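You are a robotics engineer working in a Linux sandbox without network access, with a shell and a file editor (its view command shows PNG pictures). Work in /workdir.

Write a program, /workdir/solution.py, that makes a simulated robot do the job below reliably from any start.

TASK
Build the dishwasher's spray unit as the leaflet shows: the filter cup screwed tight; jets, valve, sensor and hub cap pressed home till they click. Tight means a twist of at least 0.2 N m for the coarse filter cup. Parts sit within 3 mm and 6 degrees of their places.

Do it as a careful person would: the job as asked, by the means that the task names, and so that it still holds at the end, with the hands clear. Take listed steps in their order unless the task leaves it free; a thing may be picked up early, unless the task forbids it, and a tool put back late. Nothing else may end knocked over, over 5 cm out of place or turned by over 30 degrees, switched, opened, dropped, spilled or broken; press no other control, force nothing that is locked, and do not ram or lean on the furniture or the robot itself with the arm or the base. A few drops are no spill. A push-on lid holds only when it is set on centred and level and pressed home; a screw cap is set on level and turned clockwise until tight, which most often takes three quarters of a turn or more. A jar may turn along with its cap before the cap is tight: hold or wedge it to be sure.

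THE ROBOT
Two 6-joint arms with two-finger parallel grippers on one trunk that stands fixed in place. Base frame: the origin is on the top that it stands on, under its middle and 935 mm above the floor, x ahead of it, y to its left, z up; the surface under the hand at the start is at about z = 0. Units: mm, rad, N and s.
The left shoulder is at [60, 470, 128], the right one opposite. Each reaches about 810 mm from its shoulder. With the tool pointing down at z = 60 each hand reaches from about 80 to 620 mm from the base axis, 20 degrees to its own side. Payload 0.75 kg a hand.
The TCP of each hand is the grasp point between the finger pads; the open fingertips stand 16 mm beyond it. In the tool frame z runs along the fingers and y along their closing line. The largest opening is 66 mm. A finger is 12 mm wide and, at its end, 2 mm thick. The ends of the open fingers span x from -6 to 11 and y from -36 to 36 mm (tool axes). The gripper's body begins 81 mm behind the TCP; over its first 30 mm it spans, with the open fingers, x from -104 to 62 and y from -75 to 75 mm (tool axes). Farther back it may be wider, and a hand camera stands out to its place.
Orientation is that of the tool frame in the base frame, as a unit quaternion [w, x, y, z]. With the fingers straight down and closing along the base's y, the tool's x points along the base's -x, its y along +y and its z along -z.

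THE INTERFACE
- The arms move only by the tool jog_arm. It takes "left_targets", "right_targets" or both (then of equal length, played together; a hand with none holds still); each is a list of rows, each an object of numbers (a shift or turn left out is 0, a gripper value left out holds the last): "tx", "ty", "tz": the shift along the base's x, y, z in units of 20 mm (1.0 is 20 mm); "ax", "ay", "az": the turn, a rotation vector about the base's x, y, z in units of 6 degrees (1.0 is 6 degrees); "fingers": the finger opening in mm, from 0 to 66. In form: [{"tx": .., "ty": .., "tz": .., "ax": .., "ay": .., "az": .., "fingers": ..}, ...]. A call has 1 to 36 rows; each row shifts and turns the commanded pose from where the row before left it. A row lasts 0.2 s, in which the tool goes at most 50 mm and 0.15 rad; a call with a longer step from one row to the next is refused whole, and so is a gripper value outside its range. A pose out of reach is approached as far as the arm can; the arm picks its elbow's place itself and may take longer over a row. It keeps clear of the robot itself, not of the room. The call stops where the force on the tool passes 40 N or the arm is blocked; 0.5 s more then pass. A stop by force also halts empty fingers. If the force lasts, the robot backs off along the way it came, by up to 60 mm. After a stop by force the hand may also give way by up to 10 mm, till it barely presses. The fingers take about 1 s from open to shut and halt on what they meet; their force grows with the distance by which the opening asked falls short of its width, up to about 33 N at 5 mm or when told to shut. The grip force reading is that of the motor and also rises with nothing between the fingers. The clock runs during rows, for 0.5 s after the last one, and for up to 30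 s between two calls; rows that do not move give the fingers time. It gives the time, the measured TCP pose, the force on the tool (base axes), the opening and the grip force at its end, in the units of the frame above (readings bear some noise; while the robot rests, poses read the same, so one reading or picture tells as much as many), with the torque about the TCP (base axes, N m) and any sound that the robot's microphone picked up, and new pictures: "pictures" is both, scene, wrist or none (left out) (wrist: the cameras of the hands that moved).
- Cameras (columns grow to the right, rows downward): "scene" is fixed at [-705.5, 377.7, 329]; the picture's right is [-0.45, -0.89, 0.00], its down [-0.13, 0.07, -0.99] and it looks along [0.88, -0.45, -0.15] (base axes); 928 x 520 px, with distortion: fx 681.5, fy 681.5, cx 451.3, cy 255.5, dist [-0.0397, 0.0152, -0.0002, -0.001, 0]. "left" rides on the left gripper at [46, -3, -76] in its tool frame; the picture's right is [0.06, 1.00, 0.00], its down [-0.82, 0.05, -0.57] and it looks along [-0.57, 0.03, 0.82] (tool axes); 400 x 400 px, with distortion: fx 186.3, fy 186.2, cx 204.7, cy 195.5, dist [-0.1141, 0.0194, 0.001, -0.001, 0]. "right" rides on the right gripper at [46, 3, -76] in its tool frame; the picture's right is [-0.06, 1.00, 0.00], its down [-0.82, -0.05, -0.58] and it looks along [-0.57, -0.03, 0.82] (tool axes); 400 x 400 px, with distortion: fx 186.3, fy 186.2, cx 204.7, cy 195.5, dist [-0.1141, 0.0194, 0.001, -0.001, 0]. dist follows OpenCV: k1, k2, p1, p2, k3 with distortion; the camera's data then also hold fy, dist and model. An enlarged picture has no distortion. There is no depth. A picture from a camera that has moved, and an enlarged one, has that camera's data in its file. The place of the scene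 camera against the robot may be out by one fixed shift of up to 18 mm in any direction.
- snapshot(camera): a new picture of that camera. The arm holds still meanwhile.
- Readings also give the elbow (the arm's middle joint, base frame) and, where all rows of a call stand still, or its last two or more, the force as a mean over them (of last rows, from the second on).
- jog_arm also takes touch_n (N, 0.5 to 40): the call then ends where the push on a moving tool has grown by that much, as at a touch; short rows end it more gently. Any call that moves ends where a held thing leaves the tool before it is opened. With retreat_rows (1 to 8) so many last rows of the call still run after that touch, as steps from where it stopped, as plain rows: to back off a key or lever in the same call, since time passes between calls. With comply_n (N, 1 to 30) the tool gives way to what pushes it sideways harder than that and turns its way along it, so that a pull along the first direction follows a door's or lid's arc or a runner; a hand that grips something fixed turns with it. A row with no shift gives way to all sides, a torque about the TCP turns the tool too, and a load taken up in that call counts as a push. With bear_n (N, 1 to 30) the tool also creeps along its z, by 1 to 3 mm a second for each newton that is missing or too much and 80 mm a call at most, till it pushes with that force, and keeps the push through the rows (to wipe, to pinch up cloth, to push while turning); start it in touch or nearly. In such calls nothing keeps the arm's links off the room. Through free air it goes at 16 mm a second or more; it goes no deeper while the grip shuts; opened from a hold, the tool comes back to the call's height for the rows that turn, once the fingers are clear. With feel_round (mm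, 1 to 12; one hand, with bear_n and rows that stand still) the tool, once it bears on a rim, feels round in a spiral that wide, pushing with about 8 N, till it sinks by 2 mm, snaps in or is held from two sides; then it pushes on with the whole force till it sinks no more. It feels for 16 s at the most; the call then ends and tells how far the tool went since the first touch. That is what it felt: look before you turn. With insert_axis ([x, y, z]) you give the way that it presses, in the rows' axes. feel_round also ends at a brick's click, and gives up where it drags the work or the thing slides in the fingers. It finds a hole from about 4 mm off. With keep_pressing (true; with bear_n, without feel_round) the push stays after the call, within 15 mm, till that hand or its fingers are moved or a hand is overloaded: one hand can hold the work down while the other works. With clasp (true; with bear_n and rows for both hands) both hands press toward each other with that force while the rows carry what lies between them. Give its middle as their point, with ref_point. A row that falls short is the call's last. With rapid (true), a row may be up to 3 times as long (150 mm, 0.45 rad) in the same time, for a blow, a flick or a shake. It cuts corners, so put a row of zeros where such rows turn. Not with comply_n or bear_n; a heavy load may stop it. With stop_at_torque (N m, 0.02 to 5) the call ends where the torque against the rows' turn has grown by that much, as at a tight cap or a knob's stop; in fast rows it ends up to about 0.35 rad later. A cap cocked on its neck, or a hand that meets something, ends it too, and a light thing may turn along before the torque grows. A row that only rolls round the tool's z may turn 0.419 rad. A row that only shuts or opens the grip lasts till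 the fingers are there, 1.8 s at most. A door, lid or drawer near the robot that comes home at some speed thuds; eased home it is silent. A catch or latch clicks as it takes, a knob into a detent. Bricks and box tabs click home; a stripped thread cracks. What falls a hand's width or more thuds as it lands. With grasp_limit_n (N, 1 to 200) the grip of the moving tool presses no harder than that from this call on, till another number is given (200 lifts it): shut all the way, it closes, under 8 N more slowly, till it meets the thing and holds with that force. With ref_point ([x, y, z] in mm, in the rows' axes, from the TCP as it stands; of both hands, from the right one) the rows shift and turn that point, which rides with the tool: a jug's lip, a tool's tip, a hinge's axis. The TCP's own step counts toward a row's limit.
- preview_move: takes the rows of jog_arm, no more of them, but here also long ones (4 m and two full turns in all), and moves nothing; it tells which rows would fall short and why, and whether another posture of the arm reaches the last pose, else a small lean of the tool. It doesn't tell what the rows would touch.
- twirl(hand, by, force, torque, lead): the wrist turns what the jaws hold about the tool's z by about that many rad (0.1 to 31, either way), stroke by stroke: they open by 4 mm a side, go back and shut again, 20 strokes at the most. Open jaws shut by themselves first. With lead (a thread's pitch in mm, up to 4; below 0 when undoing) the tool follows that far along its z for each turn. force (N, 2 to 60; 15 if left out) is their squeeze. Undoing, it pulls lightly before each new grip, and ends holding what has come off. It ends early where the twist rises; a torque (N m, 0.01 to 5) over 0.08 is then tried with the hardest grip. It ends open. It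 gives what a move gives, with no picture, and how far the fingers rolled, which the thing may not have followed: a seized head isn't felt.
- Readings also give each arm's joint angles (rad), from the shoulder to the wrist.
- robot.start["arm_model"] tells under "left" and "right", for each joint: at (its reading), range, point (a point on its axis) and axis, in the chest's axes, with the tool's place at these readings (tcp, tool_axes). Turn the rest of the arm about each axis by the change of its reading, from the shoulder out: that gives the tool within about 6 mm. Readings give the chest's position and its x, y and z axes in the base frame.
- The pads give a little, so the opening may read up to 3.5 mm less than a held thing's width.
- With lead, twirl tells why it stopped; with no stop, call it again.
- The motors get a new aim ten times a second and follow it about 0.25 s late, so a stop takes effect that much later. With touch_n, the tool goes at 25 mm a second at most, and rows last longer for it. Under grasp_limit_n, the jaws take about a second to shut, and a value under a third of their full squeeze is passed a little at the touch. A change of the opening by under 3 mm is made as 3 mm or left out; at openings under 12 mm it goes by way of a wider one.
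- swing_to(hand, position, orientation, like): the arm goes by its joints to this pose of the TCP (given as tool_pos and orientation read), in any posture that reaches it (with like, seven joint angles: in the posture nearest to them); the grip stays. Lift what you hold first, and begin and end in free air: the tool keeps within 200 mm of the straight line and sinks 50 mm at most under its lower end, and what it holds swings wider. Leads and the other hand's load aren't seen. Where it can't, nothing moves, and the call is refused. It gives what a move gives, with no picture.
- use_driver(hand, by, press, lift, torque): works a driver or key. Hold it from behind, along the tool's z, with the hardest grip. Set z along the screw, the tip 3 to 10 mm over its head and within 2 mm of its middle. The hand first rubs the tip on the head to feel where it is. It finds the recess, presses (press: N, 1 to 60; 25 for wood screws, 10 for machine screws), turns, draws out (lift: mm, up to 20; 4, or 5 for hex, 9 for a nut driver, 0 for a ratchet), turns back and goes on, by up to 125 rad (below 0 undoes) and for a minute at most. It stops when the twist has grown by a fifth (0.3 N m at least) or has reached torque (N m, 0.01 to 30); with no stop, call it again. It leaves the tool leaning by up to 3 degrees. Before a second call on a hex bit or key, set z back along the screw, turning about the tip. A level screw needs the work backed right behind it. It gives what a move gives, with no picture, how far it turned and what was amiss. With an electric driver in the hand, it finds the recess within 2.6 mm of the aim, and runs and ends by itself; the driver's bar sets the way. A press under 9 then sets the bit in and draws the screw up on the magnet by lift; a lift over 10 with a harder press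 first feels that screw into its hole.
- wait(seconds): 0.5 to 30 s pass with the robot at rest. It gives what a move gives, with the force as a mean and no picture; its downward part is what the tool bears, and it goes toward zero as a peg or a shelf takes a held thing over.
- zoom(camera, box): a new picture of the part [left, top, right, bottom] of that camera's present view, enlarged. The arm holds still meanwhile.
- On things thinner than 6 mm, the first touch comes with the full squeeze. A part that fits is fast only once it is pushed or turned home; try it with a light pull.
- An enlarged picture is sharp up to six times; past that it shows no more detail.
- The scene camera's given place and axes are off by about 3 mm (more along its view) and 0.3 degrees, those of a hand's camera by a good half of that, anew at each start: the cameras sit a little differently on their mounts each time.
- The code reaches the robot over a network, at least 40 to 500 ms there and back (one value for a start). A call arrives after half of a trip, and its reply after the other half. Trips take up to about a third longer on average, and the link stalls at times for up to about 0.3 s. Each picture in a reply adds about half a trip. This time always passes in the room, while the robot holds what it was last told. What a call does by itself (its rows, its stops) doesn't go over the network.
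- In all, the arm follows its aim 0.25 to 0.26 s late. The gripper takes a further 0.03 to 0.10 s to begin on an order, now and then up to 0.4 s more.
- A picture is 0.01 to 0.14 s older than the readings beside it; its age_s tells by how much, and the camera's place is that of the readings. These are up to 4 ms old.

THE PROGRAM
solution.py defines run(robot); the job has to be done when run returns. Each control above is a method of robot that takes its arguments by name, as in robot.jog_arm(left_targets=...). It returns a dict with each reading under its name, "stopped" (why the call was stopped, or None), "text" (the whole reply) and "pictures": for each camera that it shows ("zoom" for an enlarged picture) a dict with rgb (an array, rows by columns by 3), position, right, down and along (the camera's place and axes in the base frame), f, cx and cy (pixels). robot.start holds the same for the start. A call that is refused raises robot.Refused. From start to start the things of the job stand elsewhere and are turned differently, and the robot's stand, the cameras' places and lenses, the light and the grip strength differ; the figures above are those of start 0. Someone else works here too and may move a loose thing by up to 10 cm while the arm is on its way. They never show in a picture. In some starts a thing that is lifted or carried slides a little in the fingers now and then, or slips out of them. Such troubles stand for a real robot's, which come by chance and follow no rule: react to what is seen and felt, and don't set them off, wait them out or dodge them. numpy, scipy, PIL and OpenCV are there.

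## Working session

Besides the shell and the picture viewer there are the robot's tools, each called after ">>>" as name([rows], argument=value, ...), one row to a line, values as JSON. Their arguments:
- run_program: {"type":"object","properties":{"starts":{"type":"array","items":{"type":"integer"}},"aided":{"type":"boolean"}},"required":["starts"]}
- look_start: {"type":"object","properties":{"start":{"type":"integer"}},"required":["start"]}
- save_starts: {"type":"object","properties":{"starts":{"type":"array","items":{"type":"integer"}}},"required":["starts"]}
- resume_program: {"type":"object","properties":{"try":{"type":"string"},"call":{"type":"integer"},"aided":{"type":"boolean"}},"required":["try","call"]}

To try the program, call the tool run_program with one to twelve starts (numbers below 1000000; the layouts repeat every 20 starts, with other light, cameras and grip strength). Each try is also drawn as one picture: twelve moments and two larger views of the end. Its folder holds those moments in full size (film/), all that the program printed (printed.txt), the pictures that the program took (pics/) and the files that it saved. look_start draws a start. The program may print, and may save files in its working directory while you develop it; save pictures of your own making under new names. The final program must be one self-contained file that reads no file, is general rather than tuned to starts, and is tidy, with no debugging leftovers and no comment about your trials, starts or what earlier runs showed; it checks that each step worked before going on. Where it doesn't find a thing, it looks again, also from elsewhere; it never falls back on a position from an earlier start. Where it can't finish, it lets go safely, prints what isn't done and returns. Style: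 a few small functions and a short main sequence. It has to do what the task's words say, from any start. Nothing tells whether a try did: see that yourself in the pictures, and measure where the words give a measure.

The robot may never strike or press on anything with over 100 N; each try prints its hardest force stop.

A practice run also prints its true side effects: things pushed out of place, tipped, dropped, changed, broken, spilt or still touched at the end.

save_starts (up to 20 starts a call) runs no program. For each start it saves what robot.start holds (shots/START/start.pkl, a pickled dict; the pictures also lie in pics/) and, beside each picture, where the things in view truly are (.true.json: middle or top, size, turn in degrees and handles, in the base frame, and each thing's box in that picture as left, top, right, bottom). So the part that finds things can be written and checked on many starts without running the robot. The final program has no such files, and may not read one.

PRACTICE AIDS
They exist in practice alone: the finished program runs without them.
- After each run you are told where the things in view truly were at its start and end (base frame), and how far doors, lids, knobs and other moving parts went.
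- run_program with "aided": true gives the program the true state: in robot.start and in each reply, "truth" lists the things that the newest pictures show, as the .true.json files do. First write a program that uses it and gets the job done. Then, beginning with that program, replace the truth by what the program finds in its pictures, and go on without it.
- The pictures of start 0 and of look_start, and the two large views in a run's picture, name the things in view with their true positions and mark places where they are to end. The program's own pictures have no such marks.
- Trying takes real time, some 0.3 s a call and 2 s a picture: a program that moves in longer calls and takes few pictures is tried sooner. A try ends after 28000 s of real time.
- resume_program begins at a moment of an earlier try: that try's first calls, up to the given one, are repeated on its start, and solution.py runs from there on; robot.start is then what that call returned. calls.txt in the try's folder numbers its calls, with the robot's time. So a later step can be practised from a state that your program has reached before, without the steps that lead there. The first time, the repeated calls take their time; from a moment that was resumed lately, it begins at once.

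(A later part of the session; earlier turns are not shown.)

>>> run_program(starts=[102,105,108,115,100,101,103,104,106,107,109,110])

```text
start 102: the program ran to its end; ended at 1256 s after 717 calls; force stops 0; side effects: none; picture: runs/041_start102/film.png
truly, at the start (base frame, mm): dishwasher sump middle [253.0, -112.0, 67.0], turned -135.0 degrees; fine filter tube middle [257.0, -306.0, 23.0], turned -59.0 degrees; flat strainer middle [394.0, -422.0, 10.0], turned -91.0 degrees; hub seal middle [366.0, 104.0, 4.0], turned -3.0 degrees; bearing ring middle [243.0, -487.0, 5.0], turned -92.0 degrees; bare spray arm middle [499.0, -222.0, 9.0], turned -89.0 degrees; thrust ring middle [496.0, -468.0, 4.0], turned 159.0 degrees; drain check valve middle [228.0, 69.0, 12.0], turned -97.0 degrees; water sensor middle [431.0, -135.0, 10.0], turned -44.0 degrees; coarse filter cup middle [287.0, -403.0, 35.0], turned -90.0 degrees; wash jet middle [256.0, 174.0, 7.0], turned -62.0 degrees; wash jet middle [352.0, 323.0, 7.0], turned -7.0 degrees; wash jet middle [122.0, 295.0, 7.0], turned -153.0 degrees; drive jet middle [356.0, 154.0, 7.0], turned 82.0 degrees; wash jet middle [274.0, 360.0, 7.0], turned 5.0 degrees; wash jet middle [275.0, 103.0, 7.0], turned 48.0 degrees
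truly, at the end (base frame, mm): dishwasher sump middle [253.0, -112.0, 67.0], turned -135.0 degrees; fine filter tube middle [215.0, -155.0, 35.0], turned -12.0 degrees; flat strainer middle [245.0, -126.0, 55.0], turned -135.0 degrees; hub seal middle [273.0, -97.0, 86.0], turned -80.0 degrees; bearing ring middle [273.0, -96.0, 95.0], turned -95.0 degrees; bare spray arm middle [499.0, -222.0, 9.0], turned -89.0 degrees; thrust ring middle [496.0, -468.0, 4.0], turned 159.0 degrees; drain check valve middle [293.0, -26.0, 57.0], turned -100.0 degrees; water sensor middle [351.0, -83.0, 59.0], turned -33.0 degrees; coarse filter cup middle [216.0, -155.0, 47.0], turned -78.0 degrees; wash jet middle [256.0, 174.0, 7.0], turned -62.0 degrees; wash jet middle [352.0, 323.0, 7.0], turned -7.0 degrees; wash jet middle [122.0, 295.0, 7.0], turned -153.0 degrees; drive jet middle [356.0, 154.0, 7.0], turned 82.0 degrees; wash jet middle [274.0, 360.0, 7.0], turned 5.0 degrees; wash jet middle [275.0, 103.0, 7.0], turned 48.0 degrees
Not done: bearing ring, spray arm, thrus

start 105: the program ran to its end; ended at 2310 s after 1135 calls; force stops 0; side effects: none; picture: runs/041_start105/film.png
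truly, at the start (base frame, mm): dishwasher sump middle [289.0, -125.0, 67.0], turned -17.0 degrees; fine filter tube middle [277.0, -278.0, 23.0], turned -89.0 degrees; flat strainer middle [389.0, -432.0, 10.0], turned -87.0 degrees; hub seal middle [376.0, 69.0, 4.0], turned -6.0 degrees; bearing ring middle [233.0, -474.0, 5.0], turned -93.0 degrees; bare spray arm middle [495.0, -240.0, 9.0], turned -92.0 degrees; thrust ring middle [411.0, -287.0, 4.0], turned 108.0 degrees; drain check valve middle [229.0, 42.0, 12.0], turned -88.0 degrees; water sensor middle [283.0, 35.0, 10.0], turned 134.0 degrees; coarse filter cup middle [287.0, -384.0, 26.0], turned 15.0 degrees; wash jet middle [413.0, 13.0, 7.0], turned 112.0 degrees; wash jet middle [354.0, 142.0, 7.0], turned -108.0 degrees; wash jet middle [287.0, 186.0, 7.0], turned 77.0 degrees; drive jet middle [334.0, 325.0, 7.0], turned -169.0 degrees; wash jet middle [346.0, 228.0, 7.0], turned 124.0 degrees; wash jet middle [347.0, 188.0, 7.0], turned 119.0 degrees
truly, at the end (base frame, mm): dishwasher sump middle [289.0, -126.0, 67.0], turned -17.0 degrees; fine filter tube middle [344.0, -138.0, 35.0], turned -107.0 degrees; flat strainer middle [305.0, -127.0, 55.0], turned -17.0 degrees; bare spray arm middle [265.0, -115.0, 109.0], turned 163.0 degrees; thrust ring middle [265.0, -115.0, 122.0], turned 135.0 degrees; drain check valve middle [194.0, -131.0, 57.0], turned -105.0 degrees; water sensor middle [218.0, -53.0, 59.0], turned 131.0 degrees; coarse filter cup middle [344.0, -139.0, 47.0], turned -18.0 degrees; wash jet middle [151.0, -79.0, 123.0], turned -28.0 degrees; wash jet middle [347.0, -140.0, 122.0], turned 82.0 degrees; drive jet middle [117.0, -69.0, 123.0], turned 73.0 degrees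; hub cap middle [266.0, -115.0, 135.0], turned -39.0 degrees; spray unit leaflet middle [657.0, -316.0, 133.0], turned -95.0 degrees; dish rack middle [600.0, 200.0, 62.0], turned 90.0 degrees
truly, parts that move: island pot cabinet upper drawer slides from 0 (shut) to 450 (open) mm: 0 at the start, 0 to 0 on the way, 0 at the end; island plate cabinet top drawer slides from 0 (shut) to 450 (open) mm: 0 at the start, 0 to 0 on the way, 0 at the end
The spray unit is built.

start 108: the program ran to its end; ended at 858 s after 475 calls; force stops 0; side effects: none; picture: runs/041_start108/film.png
truly, at the start (base frame, mm): dishwasher sump middle [248.0, -79.0, 67.0], turned -104.0 degrees; fine filter tube middle [326.0, -269.0, 23.0], turned 126.0 degrees; flat strainer middle [373.0, -462.0, 10.0], turned -73.0 degrees; hub seal middle [402.0, 327.0, 4.0], turned 49.0 degrees; bearing ring middle [233.0, -489.0, 5.0], turned -140.0 degrees; bare spray arm middle [493.0, -230.0, 9.0], turned -91.0 degrees; thrust ring middle [413.0, -248.0, 4.0], turned -33.0 degrees; drain check valve middle [222.0, 78.0, 12.0], turned -98.0 degrees; water sensor middle [283.0, 224.0, 10.0], turned 104.0 degrees; coarse filter cup middle [266.0, -275.0, 26.0], turned -13.0 degrees; wash jet middle [63.0, -39.0, 7.0], turned -77.0 degrees; wash jet middle [297.0, 299.0, 7.0], turned 137.0 degrees; wash jet middle [362.0, 147.0, 7.0], turned 26.0 degrees; drive jet middle [266.0, 132.0, 7.0], turned 163.0 degrees; wash jet middle [379.0, 9.0, 7.0], turned 151.0 degrees; wash jet middle [391.0, 244.0, 7.0], turned -144.0 degrees
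truly, at the end (base frame, mm): dishwasher sump middle [248.0, -79.0, 67.0], turned -104.0 degrees; fine filter tube middle [237.0, -135.0, 35.0], turned 133.0 degrees; flat strainer middle [247.0, -97.0, 55.0], turned -104.0 degrees; hub seal middle [402.0, 327.0, 4.0], turned 49.0 degrees; bearing ring middle [233.0, -489.0, 5.0], turned -140.0 degrees; bare spray arm middle [493.0, -230.0, 9.0], turned -91.0 degrees; thrust ring middle [413.0, -248.0, 4.0], turned -33.0 degrees; drain check valve middle [238.0, 15.0, 57.0], turned -68.0 degrees; water sensor middle [317.0, -5.0, 59.0], turned 83.0 degrees; coarse filter cup middle [241.0, -165.0, 78.0], turned 59.0 degrees; wash jet middle [63.0, -39.0, 7.0], turned -77.0 degrees; wash jet middle [297.0, 299.0, 7.0], turned 137.0 degrees; wash jet middle [362.0, 147.0, 7.0], turned 26.0 degrees; drive jet middle [266.0, 132.0, 7.0], turned 163.0 degrees; wash jet middle [379.0, 9.0, 7.0], turned 151.0 degrees; wash jet middle [391.0, 244.0, 7.0], turned -144.0 degrees
Not done: filter cup, hub seal, bearing

start 115: the program ran to its end; ended at 2065 s after 1002 calls; force stops 0; side effects: none; picture: runs/041_start115/film.png
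truly, at the start (base frame, mm): dishwasher sump middle [223.0, -119.0, 67.0], turned -167.0 degrees; fine filter tube middle [269.0, -275.0, 23.0], turned 31.0 degrees; flat strainer middle [372.0, -435.0, 10.0], turned -99.0 degrees; hub seal middle [303.0, 71.0, 4.0], turned 9.0 degrees; bearing ring middle [259.0, -480.0, 5.0], turned -82.0 degrees; bare spray arm middle [495.0, -228.0, 9.0], turned -90.0 degrees; thrust ring middle [412.0, -250.0, 4.0], turned 33.0 degrees; drain check valve middle [222.0, 81.0, 12.0], turned -99.0 degrees; water sensor middle [369.0, 170.0, 10.0], turned -118.0 degrees; coarse filter cup middle [237.0, -380.0, 26.0], turned 158.0 degrees; wash jet middle [335.0, 27.0, 7.0], turned 38.0 degrees; wash jet middle [325.0, 191.0, 7.0], turned -2.0 degrees; drive jet middle [392.0, -75.0, 7.0], turned 81.0 degrees; wash jet middle [388.0, -14.0, 7.0], turned -147.0 degrees; wash jet middle [368.0, 104.0, 7.0], turned 170.0 degrees; wash jet middle [231.0, 288.0, 7.0], turned 115.0 degrees
truly, at the end (base frame, mm): dishwasher sump middle [222.0, -120.0, 67.0], turned -166.0 degrees; flat strainer middle [206.0, -127.0, 55.0], turned -166.0 degrees; bare spray arm middle [247.0, -118.0, 109.0], turned -166.0 degrees; thrust ring middle [247.0, -118.0, 122.0], turned 63.0 degrees; water sensor middle [320.0, -147.0, 59.0], turned -41.0 degrees; wash jet middle [198.0, -130.0, 123.0], turned 149.0 degrees; drive jet middle [96.0, -155.0, 123.0], turned 79.0 degrees; hub cap middle [247.0, -117.0, 135.0], turned -119.0 degrees; dish rack middle [600.0, 200.0, 62.0], turned 90.0 degrees; spray unit leaflet middle [693.0, -280.0, 133.0], turned -100.0 degrees
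The spray unit is built.

start 100: the program ran to its end; ended at 1189 s after 721 calls; force stops 0; side effects: none; picture: runs/041_start100/film.png
truly, at the start (base frame, mm): dishwasher sump middle [300.0, -115.0, 67.0], turned -90.0 degrees; fine filter tube middle [248.0, -315.0, 23.0], turned -54.0 degrees; flat strainer middle [395.0, -461.0, 10.0], turned -94.0 degrees; hub seal middle [365.0, 116.0, 4.0], turned 113.0 degrees; bearing ring middle [234.0, -484.0, 5.0], turned -91.0 degrees; bare spray arm middle [502.0, -277.0, 9.0], turned -89.0 degrees; thrust ring middle [425.0, -157.0, 4.0], turned -156.0 degrees; drain check valve middle [221.0, 86.0, 12.0], turned -88.0 degrees; water sensor middle [265.0, 218.0, 10.0], turned 98.0 degrees; coarse filter cup middle [248.0, -416.0, 26.0], turned -49.0 degrees; wash jet middle [304.0, 330.0, 7.0], turned 71.0 degrees; wash jet middle [366.0, 53.0, 7.0], turned -7.0 degrees; drive jet middle [293.0, 36.0, 7.0], turned -87.0 degrees; wash jet middle [364.0, 199.0, 7.0], turned -37.0 degrees; wash jet middle [262.0, 76.0, 7.0], turned -105.0 degrees; wash jet middle [331.0, 164.0, 7.0], turned 7.0 degrees
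truly, at the end (base frame, mm): dishwasher sump middle [299.0, -115.0, 67.0], turned -90.0 degrees; fine filter tube middle [303.0, -172.0, 35.0], turned -56.0 degrees; flat strainer middle [304.0, -131.0, 55.0], turned -90.0 degrees; hub seal middle [292.0, 41.0, 11.0], turned 73.0 degrees; bearing ring middle [234.0, -484.0, 5.0], turned -91.0 degrees; bare spray arm middle [502.0, -277.0, 9.0], turned -89.0 degrees; thrust ring middle [425.0, -157.0, 4.0], turned -156.0 degrees; drain check valve middle [267.0, -27.0, 58.0], turned -87.0 degrees; water sensor middle [349.0, -26.0, 59.0], turned 166.0 degrees; coarse filter cup middle [303.0, -172.0, 47.0], turned -78.0 degrees; wash jet middle [304.0, 330.0, 7.0], turned 71.0 degrees; wash jet middle [366.0, 53.0, 7.0], turned -7.0 degrees; drive jet middle [294.0, 37.0, 7.0], turned 2.0 degrees; wash jet middle [364.0, 199.0, 7.0], turned -37.0 degrees; wash jet middle [262.0, 76.0, 7.0], turned -105.0 degrees; wash jet middle [331.0, 164.0, 7.0], turned 7.0 degrees
truly, parts that move: island plate cabinet top drawer slides from 0 (shut) to 450 (open) mm: 0 at the start, 0 to 0 on the way, 0 at the end
Not done: hub seal, bearing ring, spray

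start 101: the program ran to its end; ended at 2202 s after 974 calls; force stops 0; side effects: none; picture: runs/041_start101/film.png
truly, at the start (base frame, mm): dishwasher sump middle [252.0, -54.0, 67.0], turned -178.0 degrees; fine filter tube middle [410.0, -244.0, 23.0], turned -7.0 degrees; flat strainer middle [392.0, -444.0, 10.0], turned -89.0 degrees; hub seal middle [402.0, -65.0, 4.0], turned -161.0 degrees; bearing ring middle [238.0, -473.0, 5.0], turned -75.0 degrees; bare spray arm middle [503.0, -229.0, 9.0], turned -88.0 degrees; thrust ring middle [245.0, -202.0, 4.0], turned -140.0 degrees; drain check valve middle [220.0, 76.0, 12.0], turned -95.0 degrees; water sensor middle [317.0, 127.0, 10.0], turned 142.0 degrees; coarse filter cup middle [259.0, -327.0, 26.0], turned 80.0 degrees; wash jet middle [66.0, 32.0, 7.0], turned -75.0 degrees; wash jet middle [387.0, 63.0, 7.0], turned 77.0 degrees; wash jet middle [182.0, 125.0, 7.0], turned 135.0 degrees; drive jet middle [296.0, 57.0, 7.0], turned 160.0 degrees; wash jet middle [380.0, 206.0, 7.0], turned -58.0 degrees; wash jet middle [372.0, 148.0, 7.0], turned 143.0 degrees
truly, at the end (base frame, mm): dishwasher sump middle [250.0, -55.0, 67.0], turned -177.0 degrees; fine filter tube middle [193.0, -61.0, 35.0], turned 19.0 degrees; flat strainer middle [233.0, -61.0, 55.0], turned -177.0 degrees; hub seal middle [275.0, -58.0, 86.0], turned -158.0 degrees; bearing ring middle [275.0, -57.0, 95.0], turned 85.0 degrees; bare spray arm middle [276.0, -58.0, 109.0], turned -178.0 degrees; thrust ring middle [276.0, -58.0, 122.0], turned -114.0 degrees; drain check valve middle [337.0, -18.0, 57.0], turned -2.0 degrees; water sensor middle [342.0, -100.0, 59.0], turned -30.0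 degrees; coarse filter cup middle [193.0, -62.0, 47.0], turned 166.0 degrees; wash jet middle [326.0, -56.0, 123.0], turned 127.0 degrees; wash jet middle [156.0, -62.0, 123.0], turned 57.0 degrees; wash jet middle [361.0, -55.0, 123.0], turned -65.0 degrees; drive jet middle [431.0, -52.0, 123.0], turned 109.0 degrees; wash jet middle [191.0, -61.0, 123.0], turned -20.0 degrees; wash jet middle [396.0, -53.0, 123.0], turned 94.0 degrees
The spray unit is built.

start 103: the program ran to its end; ended at 2508 s after 1224 calls; force stops 0; side effects: none; picture: runs/041_start103/film.png
truly, at the start (base frame, mm): dishwasher sump middle [294.0, -103.0, 67.0], turned 127.0 degrees; fine filter tube middle [236.0, -299.0, 23.0], turned 176.0 degrees; flat strainer middle [389.0, -432.0, 10.0], turned -87.0 degrees; hub seal middle [252.0, 237.0, 4.0], turned 28.0 degrees; bearing ring middle [230.0, -397.0, 5.0], turned -81.0 degrees; bare spray arm middle [493.0, -230.0, 9.0], turned -91.0 degrees; thrust ring middle [311.0, -285.0, 4.0], turned -99.0 degrees; drain check valve middle [230.0, 63.0, 12.0], turned -95.0 degrees; water sensor middle [303.0, 141.0, 10.0], turned 40.0 degrees; coarse filter cup middle [417.0, -307.0, 26.0], turned -81.0 degrees; wash jet middle [454.0, -33.0, 7.0], turned -9.0 degrees; wash jet middle [351.0, 157.0, 7.0], turned 60.0 degrees; wash jet middle [275.0, 314.0, 7.0], turned 7.0 degrees; drive jet middle [254.0, 115.0, 7.0], turned -118.0 degrees; wash jet middle [399.0, 61.0, 7.0], turned -83.0 degrees; wash jet middle [307.0, 183.0, 7.0], turned 0.0 degrees
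truly, at the end (base frame, mm): dishwasher sump middle [294.0, -103.0, 67.0], turned 127.0 degrees; fine filter tube middle [257.0, -60.0, 35.0], turned -146.0 degrees; flat strainer middle [280.0, -92.0, 55.0], turned 127.0 degrees; hub seal middle [306.0, -126.0, 86.0], turned -161.0 degrees; bearing ring middle [307.0, -125.0, 95.0], turned -71.0 degrees; bare spray arm middle [306.0, -125.0, 109.0], turned -55.0 degrees; thrust ring middle [306.0, -125.0, 122.0], turned 71.0 degrees; drain check valve middle [374.0, -155.0, 57.0], turned -125.0 degrees; water sensor middle [308.0, -204.0, 59.0], turned -24.0 degrees; coarse filter cup middle [257.0, -60.0, 47.0], turned 125.0 degrees; wash jet middle [375.0, -223.0, 122.0], turned -46.0 degrees; wash jet middle [278.0, -84.0, 123.0], turned 58.0 degrees; wash jet middle [355.0, -195.0, 122.0], turned -43.0 degrees; drive jet middle [254.0, 115.0, 7.0], turned -118.0 degrees; wash jet middle [237.0, -27.0, 123.0], turned 171.0 degrees; wash jet middle [258.0, -55.0, 123.0], turned 36.0 degrees
Not done: wash jet, drive jet, drive jet

start 104: the program ran to its end; ended at 2177 s after 1048 calls; force stops 0; side effects: none; picture: runs/041_start104/film.png
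truly, at the start (base frame, mm): dishwasher sump middle [274.0, -113.0, 67.0], turned -89.0 degrees; fine filter tube middle [416.0, -303.0, 23.0], turned 115.0 degrees; flat strainer middle [407.0, -478.0, 10.0], turned -80.0 degrees; hub seal middle [336.0, 255.0, 4.0], turned 172.0 degrees; bearing ring middle [235.0, -463.0, 5.0], turned -86.0 degrees; bare spray arm middle [523.0, -257.0, 9.0], turned -91.0 degrees; thrust ring middle [346.0, -311.0, 4.0], turned 73.0 degrees; drain check valve middle [226.0, 105.0, 12.0], turned -76.0 degrees; water sensor middle [351.0, 73.0, 10.0], turned 177.0 degrees; coarse filter cup middle [265.0, -348.0, 26.0], turned 51.0 degrees; wash jet middle [462.0, -41.0, 7.0], turned 11.0 degrees; wash jet middle [306.0, 66.0, 7.0], turned 115.0 degrees; wash jet middle [275.0, 105.0, 7.0], turned -6.0 degrees; drive jet middle [303.0, 174.0, 7.0], turned 19.0 degrees; wash jet middle [343.0, 163.0, 7.0], turned 65.0 degrees; wash jet middle [457.0, -158.0, 7.0], turned 140.0 degrees
truly, at the end (base frame, mm): dishwasher sump middle [273.0, -114.0, 67.0], turned -89.0 degrees; fine filter tube middle [278.0, -171.0, 35.0], turned 141.0 degrees; flat strainer middle [277.0, -130.0, 55.0], turned -89.0 degrees; hub seal middle [275.0, -89.0, 86.0], turned -8.0 degrees; bearing ring middle [276.0, -89.0, 95.0], turned 62.0 degrees; bare spray arm middle [276.0, -89.0, 109.0], turned -89.0 degrees; thrust ring middle [276.0, -89.0, 122.0], turned 141.0 degrees; drain check valve middle [239.0, -26.0, 57.0], turned -75.0 degrees; water sensor middle [321.0, -24.0, 59.0], turned 171.0 degrees; coarse filter cup middle [278.0, -171.0, 47.0], turned -91.0 degrees; wash jet middle [278.0, -209.0, 123.0], turned 38.0 degrees; wash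 jet middle [277.0, -174.0, 123.0], turned 29.0 degrees; wash jet middle [275.0, -4.0, 123.0], turned 169.0 degrees; drive jet middle [274.0, 66.0, 123.0], turned 42.0 degrees; wash jet middle [274.0, 31.0, 123.0], turned 172.0 degrees; wash jet middle [277.0, -139.0, 123.0], turned -21.0 degrees
The spray unit is built.

start 106: the program ran to its end; ended at 2043 s after 955 calls; force stops 0; side effects: none; picture: runs/041_start106/film.png
truly, at the start (base frame, mm): dishwasher sump middle [247.0, -92.0, 67.0], turned 43.0 degrees; fine filter tube middle [334.0, -267.0, 23.0], turned -87.0 degrees; flat strainer middle [384.0, -433.0, 10.0], turned -92.0 degrees; hub seal middle [309.0, 124.0, 4.0], turned 90.0 degrees; bearing ring middle [241.0, -468.0, 5.0], turned -67.0 degrees; bare spray arm middle [492.0, -198.0, 9.0], turned -91.0 degrees; thrust ring middle [429.0, -219.0, 4.0], turned 166.0 degrees; drain check valve middle [223.0, 87.0, 12.0], turned -89.0 degrees; water sensor middle [330.0, 198.0, 10.0], turned -123.0 degrees; coarse filter cup middle [245.0, -375.0, 26.0], turned 112.0 degrees; wash jet middle [307.0, 306.0, 7.0], turned 34.0 degrees; wash jet middle [407.0, 15.0, 7.0], turned 28.0 degrees; wash jet middle [385.0, 104.0, 7.0], turned 6.0 degrees; drive jet middle [263.0, 164.0, 7.0], turned 160.0 degrees; wash jet middle [265.0, 83.0, 7.0], turned 23.0 degrees; wash jet middle [406.0, -59.0, 7.0], turned -6.0 degrees
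truly, at the end (base frame, mm): dishwasher sump middle [247.0, -94.0, 67.0], turned 42.0 degrees; fine filter tube middle [287.0, -52.0, 35.0], turned -70.0 degrees; flat strainer middle [257.0, -79.0, 55.0], turned 42.0 degrees; hub seal middle [226.0, -109.0, 86.0], turned -117.0 degrees; bearing ring middle [226.0, -108.0, 95.0], turned -25.0 degrees; bare spray arm middle [226.0, -108.0, 109.0], turned -136.0 degrees; thrust ring middle [226.0, -108.0, 122.0], turned -174.0 degrees; drain check valve middle [203.0, -178.0, 57.0], turned 54.0 degrees; water sensor middle [148.0, -117.0, 59.0], turned 91.0 degrees; coarse filter cup middle [287.0, -53.0, 47.0], turned 34.0 degrees; wash jet middle [164.0, -167.0, 123.0], turned 34.0 degrees; wash jet middle [139.0, -191.0, 123.0], turned 138.0 degrees; wash jet middle [262.0, -73.0, 123.0], turned 116.0 degrees; drive jet middle [338.0, -1.0, 123.0], turned 82.0 degrees; wash jet middle [312.0, -25.0, 123.0], turned 62.0 degrees; wash jet middle [287.0, -49.0, 123.0], turned 119.0 degrees
The spray unit is built.

start 107: the program ran to its end; ended at 794 s after 374 calls; force stops 0; side effects: none; picture: runs/041_start107/film.png
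truly, at the start (base frame, mm): dishwasher sump middle [291.0, -112.0, 67.0], turned -89.0 degrees; fine filter tube middle [320.0, -272.0, 23.0], turned 104.0 degrees; flat strainer middle [423.0, -473.0, 10.0], turned -94.0 degrees; hub seal middle [357.0, 60.0, 4.0], turned -21.0 degrees; bearing ring middle [235.0, -466.0, 5.0], turned -100.0 degrees; bare spray arm middle [495.0, -205.0, 9.0], turned -91.0 degrees; thrust ring middle [412.0, -265.0, 4.0], turned -80.0 degrees; drain check valve middle [229.0, 87.0, 12.0], turned -96.0 degrees; water sensor middle [293.0, 100.0, 10.0], turned -64.0 degrees; coarse filter cup middle [226.0, -375.0, 26.0], turned 163.0 degrees; wash jet middle [98.0, -76.0, 7.0], turned 136.0 degrees; wash jet middle [314.0, 249.0, 7.0], turned -175.0 degrees; wash jet middle [300.0, 56.0, 7.0], turned 162.0 degrees; drive jet middle [379.0, 144.0, 7.0], turned -127.0 degrees; wash jet middle [322.0, 206.0, 7.0], turned -61.0 degrees; wash jet middle [324.0, 154.0, 7.0], turned 90.0 degrees
truly, at the end (base frame, mm): dishwasher sump middle [291.0, -112.0, 67.0], turned -89.0 degrees; fine filter tube middle [320.0, -272.0, 23.0], turned 104.0 degrees; flat strainer middle [423.0, -473.0, 10.0], turned -94.0 degrees; hub seal middle [357.0, 60.0, 4.0], turned -21.0 degrees; bearing ring middle [235.0, -466.0, 5.0], turned -100.0 degrees; bare spray arm middle [495.0, -205.0, 9.0], turned -91.0 degrees; thrust ring middle [412.0, -265.0, 4.0], turned -80.0 degrees; drain check valve middle [229.0, 87.0, 12.0], turned -96.0 degrees; water sensor middle [310.0, 62.0, 10.0], turned 20.0 degrees; coarse filter cup middle [226.0, -375.0, 26.0], turned 163.0 degrees; wash jet middle [98.0, -76.0, 7.0], turned 136.0 degrees; wash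 jet middle [314.0, 249.0, 7.0], turned -175.0 degrees; wash jet middle [213.0, 19.0, 7.0], turned 77.0 degrees; drive jet middle [379.0, 144.0, 7.0], turned -127.0 degrees; wash jet middle [322.0, 206.0, 7.0], turned -61.0 degrees; wash jet middle [324.0, 154.0, 7.0], turned 90.0 degrees
Not done: sensor, valve, filter tube, st

start 109: the program ran to its end; ended at 1203 s after 707 calls; force stops 0; side effects: none; picture: runs/041_start109/film.png
truly, at the start (base frame, mm): dishwasher sump middle [261.0, -129.0, 67.0], turned -170.0 degrees; fine filter tube middle [381.0, -303.0, 23.0], turned 126.0 degrees; flat strainer middle [391.0, -450.0, 10.0], turned -85.0 degrees; hub seal middle [246.0, 265.0, 4.0], turned -94.0 degrees; bearing ring middle [239.0, -456.0, 5.0], turned -92.0 degrees; bare spray arm middle [508.0, -216.0, 9.0], turned -85.0 degrees; thrust ring middle [434.0, -175.0, 4.0], turned -50.0 degrees; drain check valve middle [226.0, 42.0, 12.0], turned -72.0 degrees; water sensor middle [308.0, 33.0, 10.0], turned -63.0 degrees; coarse filter cup middle [258.0, -392.0, 35.0], turned -90.0 degrees; wash jet middle [412.0, -115.0, 7.0], turned -153.0 degrees; wash jet middle [334.0, 157.0, 7.0], turned 23.0 degrees; wash jet middle [290.0, 333.0, 7.0], turned 113.0 degrees; drive jet middle [375.0, 0.0, 7.0], turned -176.0 degrees; wash jet middle [363.0, 48.0, 7.0], turned 51.0 degrees; wash jet middle [232.0, 115.0, 7.0], turned 68.0 degrees
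truly, at the end (base frame, mm): dishwasher sump middle [261.0, -129.0, 67.0], turned -169.0 degrees; fine filter tube middle [205.0, -143.0, 35.0], turned 134.0 degrees; flat strainer middle [245.0, -134.0, 55.0], turned -169.0 degrees; hub seal middle [285.0, -128.0, 86.0], turned 78.0 degrees; bearing ring middle [286.0, -128.0, 95.0], turned 8.0 degrees; bare spray arm middle [508.0, -216.0, 9.0], turned -85.0 degrees; drain check valve middle [342.0, -80.0, 57.0], turned -63.0 degrees; water sensor middle [357.0, -161.0, 59.0], turned 77.0 degrees; coarse filter cup middle [205.0, -143.0, 47.0], turned -89.0 degrees; wash jet middle [412.0, -115.0, 7.0], turned -153.0 degrees; wash jet middle [290.0, 333.0, 7.0], turned 113.0 degrees; drive jet middle [375.0, 0.0, 7.0], turned -176.0 degrees; wash jet middle [232.0, 115.0, 7.0], turned 68.0 degrees; hub cap middle [293.0, -480.0, 8.0], turned -90.0 degrees; dish rack middle [600.0, 200.0, 62.0], turned 90.0 degrees; spray unit leaflet middle [682.0, -267.0, 133.0], turned -97.0 degrees
truly, parts that move: island plate cabinet top drawer slides from 0 (shut) to 450 (open) mm: 0 at the start, 0 to 0 on the way, 0 at the end; island pot cabinet upper drawer slides from 0 (shut) to 450 (open) mm: 0 at the start, 0 to 0 on the way, 0 at the end
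Not done: bearing ring, spray arm, thrus

start 110: the program ran to its end; ended at 982 s after 483 calls; force stops 0; side effects: none; picture: runs/041_start110/film.png
truly, at the start (base frame, mm): dishwasher sump middle [247.0, -134.0, 67.0], turned 4.0 degrees; fine filter tube middle [332.0, -273.0, 23.0], turned -89.0 degrees; flat strainer middle [376.0, -434.0, 10.0], turned -96.0 degrees; hub seal middle [244.0, 228.0, 4.0], turned 147.0 degrees; bearing ring middle [258.0, -452.0, 5.0], turned -99.0 degrees; bare spray arm middle [505.0, -311.0, 9.0], turned -90.0 degrees; thrust ring middle [444.0, -133.0, 4.0], turned 55.0 degrees; drain check valve middle [228.0, 75.0, 12.0], turned -90.0 degrees; water sensor middle [334.0, 103.0, 10.0], turned 48.0 degrees; coarse filter cup middle [241.0, -336.0, 26.0], turned -127.0 degrees; wash jet middle [166.0, 17.0, 7.0], turned 43.0 degrees; wash jet middle [288.0, -23.0, 7.0], turned 10.0 degrees; wash jet middle [46.0, 130.0, 7.0], turned 134.0 degrees; drive jet middle [349.0, 184.0, 7.0], turned -124.0 degrees; wash jet middle [247.0, 33.0, 7.0], turned 80.0 degrees; wash jet middle [321.0, 19.0, 7.0], turned -59.0 degrees
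truly, at the end (base frame, mm): dishwasher sump middle [247.0, -134.0, 67.0], turned 3.0 degrees; fine filter tube middle [304.0, -127.0, 35.0], turned -87.0 degrees; flat strainer middle [264.0, -129.0, 55.0], turned 4.0 degrees; hub seal middle [244.0, 228.0, 4.0], turned 147.0 degrees; bearing ring middle [258.0, -452.0, 5.0], turned -99.0 degrees; bare spray arm middle [505.0, -311.0, 9.0], turned -90.0 degrees; thrust ring middle [444.0, -133.0, 4.0], turned 55.0 degrees; drain check valve middle [160.0, -172.0, 57.0], turned -86.0 degrees; coarse filter cup middle [296.0, -113.0, 77.0], turned 22.0 degrees; wash jet middle [166.0, 17.0, 7.0], turned 43.0 degrees; wash jet middle [288.0, -23.0, 7.0], turned 10.0 degrees; wash jet middle [46.0, 130.0, 7.0], turned 134.0 degrees; drive jet middle [349.0, 184.0, 7.0], turned -124.0 degrees; wash jet middle [247.0, 33.0, 7.0], turned 80.0 degrees; wash jet middle [321.0, 19.0, 7.0], turned -59.0 degrees; wash jet middle [431.0, -68.0, 7.0], turned -169.0 degrees
Not done: filter cup, hub seal, bearing
```

```bash
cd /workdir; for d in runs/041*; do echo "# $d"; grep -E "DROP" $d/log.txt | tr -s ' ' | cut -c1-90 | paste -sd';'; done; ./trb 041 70
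```

```text
# runs/041_start100
 153 271.0 DROP filter tube 6 14 ['enters']; 154 273.4 DROPPED at [ 298.6 -170.1 38.4]; 295 526.6 DROP filter cup 6 17 ['enters']; 296 529.0 DROPPED at [ 298.9 -170.4 57.3]; 429 746.5 DROP hub seal 3 8 ['travel']; 430 748.3 DROPPED at [298.6 -89.8 168.7]
# runs/041_start101
 205 456.8 DROP strainer 2 13 ['enters', 'lower']; 206 458.7 DROPPED at [279.8 -56.4 64.8]; 605 1286.8 DROP wash jet 10 13 ['travel', 'travel']; 606 1291.4 DROPPED at [289.3 400.6 211.8]
# runs/041_start102
 153 309.0 DROP filter tube 3 9 ['pick']; 154 310.9 DROPPED at [ 253.2 -304.8 56. ]; 234 449.3 DROP strainer 5 8 ['enters', 'lower']; 235 452.8 DROPPED at [270.2 -95. 147. ]; 455 845.7 DROP bearing ring 5 8 ['enters', 'lower']; 456 849.2 DROPPED at [272.3 -95.2 142.9]
# runs/041_start103
 160 408.5 DROP sensor 3 8 ['enters', 'lower']; 161 411.6 DROPPED at [ 306.5 -202.6 69.1]; 450 925.5 DROP bearing ring 4 9 ['pick']; 451 927.6 DROPPED at [ 230. -395.2 35.9]; 521 1052.3 DROP wash jet 6 9 ['set_down']; 522 1055.5 DROPPED at [199.7 134.9 11.5]; 826 1712.3 DROP wash jet 7 11 ['travel']; 827 1715.1 DROPPED at [ 354.7 -190.5 158.4]
# runs/041_start104
 175 358.6 DROP strainer 5 9 ['pick']; 176 360.9 DROPPED at [ 402.2 -433.8 42.3]; 258 532.5 DROP filter cup 3 8 ['enters', 'lower']; 259 535.6 DROPPED at [ 280.7 -167.5 97.2]
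# runs/041_start105
 343 630.6 DROP hub seal 17 24 ['travel']; 344 635.6 DROPPED at [ 268.6 -103.5 164.1]; 630 1132.8 DROP wash jet 3 8 ['enters', 'lower']; 631 1135.5 DROPPED at [ 310.3 -130.4 130.6]; 943 1889.5 DROP wash jet 5 9 ['pick']; 944 1891.7 DROPPED at [247.5 44.4 38.5]
# runs/041_start106
 319 645.5 DROP hub seal 4 10 ['enters', 'lower']; 320 647.9 DROPPED at [ 225. -107.5 136. ]
# runs/041_start107
 82 203.7 DROP sensor 3 13 ['travel']; 83 211.9 DROPPED at [222.4 107.8 95.9]
# runs/041_start108
 183 362.8 DROP filter cup 19 24 ['travel']; 184 368.6 DROPPED at [ 240.2 -134.1 124.7]
# runs/041_start109
 159 315.3 DROP filter tube 3 9 ['pick']; 160 317.2 DROPPED at [ 377.5 -303.1 56.2]; 445 797.8 DROP bearing ring 8 13 ['enters', 'lower']; 446 800.8 DROPPED at [ 284.6 -128. 131.5]
# runs/041_start110
 187 412.9 DROP filter cup 26 30 ['travel']; 188 420.6 DROPPED at [ 301.5 -126.6 125.5]
# runs/041_start115
 182 370.9 DROP strainer 4 14 ['enters', 'lower']; 183 372.8 DROPPED at [ 248.9 -113.4 139.7]; 465 861.2 DROP thrust ring 8 11 []; 466 864.2 DROPPED at [ 247.2 -113.2 170.9]
# 041_start100  721 1189.0 END real 1358 cpu 157
154 forced drop of filter tube;194 the filter tube is not where it was;296 forced drop of filter cup;334 the filter cup is not to be found;430 forced drop of hub seal;468 the hub seal is not to be found;509 the hub seal is not to be found;550 the hub seal is not to be found;591 the hub seal is not to be found;632 the hub seal is not to be found;673 the hub seal is not to be found;714 the hub seal is not to be found
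# 041_start101  974 2202.2 END real 2614 cpu 288
206 forced drop of strainer;244 the strainer is not to be found;606 * jog_arm heard: thud;606 forced drop of wash jet
# 041_start102  717 1256.0 END real 1542 cpu 232
154 forced drop of filter tube;235 forced drop of strainer;273 the strainer is not to be found;456 forced drop of bearing ring;494 no way to take the bearing ring to its place;530 no way to take the bearing ring to its place;566 no way to take the bearing ring to its place;602 no way to take the bearing ring to its place;638 no way to take the bearing ring to its place;674 no way to take the bearing ring to its place;710 no way to take the bearing ring to its place
# 041_start103 1224 2507.7 END real 2705 cpu 387
161 forced drop of sensor;451 forced drop of bearing ring;522 forced drop of wash jet;827 * jog_arm heard: thud;827 forced drop of wash jet;935 the wash jet is not to be found;971 the wash jet is not to be found;1012 the wash jet is not to be found;1053 the wash jet is not to be found;1094 the wash jet is not to be found;1135 the wash jet is not to be found;1176 the wash jet is not to be found;1217 the wash jet is not to be found
# 041_start104 1048 2177.2 END real 2620 cpu 347
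176 forced drop of strainer;259 forced drop of filter cup;297 the filter cup is not to be found;473 the wash jet is not where it was
# 041_start105 1135 2309.6 END real 2927 cpu 489
212 stopped in row 7 (right hand): the held thing left the tool; the c;344 * jog_arm heard: thud;344 forced drop of hub seal;631 * jog_arm heard: thud;631 forced drop of wash jet;823 the wash jet is not where it was;944 forced drop of wash jet
# 041_start106  955 2043.0 END real 2577 cpu 242
320 forced drop of hub seal;358 the hub seal is not to be found
# 041_start107  374 793.9 END real 985 cpu 96
83 forced drop of sensor;121 the sensor is not to be found;162 the sensor is not to be found;203 the sensor is not to be found;244 the sensor is not to be found;285 the sensor is not to be found;326 the sensor is not to be found;367 the sensor is not to be found
# 041_start108  475 858.3 END real 1145 cpu 124
184 forced drop of filter cup;222 the filter cup is not to be found;263 the filter cup is not to be found;304 the filter cup is not to be found;345 the filter cup is not to be found;386 the filter cup is not to be found;427 the filter cup is not to be found;468 the filter cup is not to be found
# 041_start109  707 1202.5 END real 1423 cpu 128
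160 forced drop of filter tube;446 forced drop of bearing ring;484 no way to take the bearing ring to its place;520 no way to take the bearing ring to its place;556 no way to take the bearing ring to its place;592 no way to take the bearing ring to its place;628 no way to take the bearing ring to its place;664 no way to take the bearing ring to its place;700 no way to take the bearing ring to its place
# 041_start110  483 981.5 END real 1213 cpu 111
188 forced drop of filter cup;226 the filter cup is not to be found;267 the filter cup is not to be found;310 the filter cup is not where it was;351 the filter cup is not to be found;392 the filter cup is not to be found;433 the filter cup is not to be found;476 the filter cup is not where it was
# 041_start115 1002 2064.8 END real 2713 cpu 392
183 * jog_arm heard: thud;183 forced drop of strainer;221 the strainer is not to be found;466 forced drop of thrust ring;504 the thrust ring is not to be found;784 no clear way for the left hand
```

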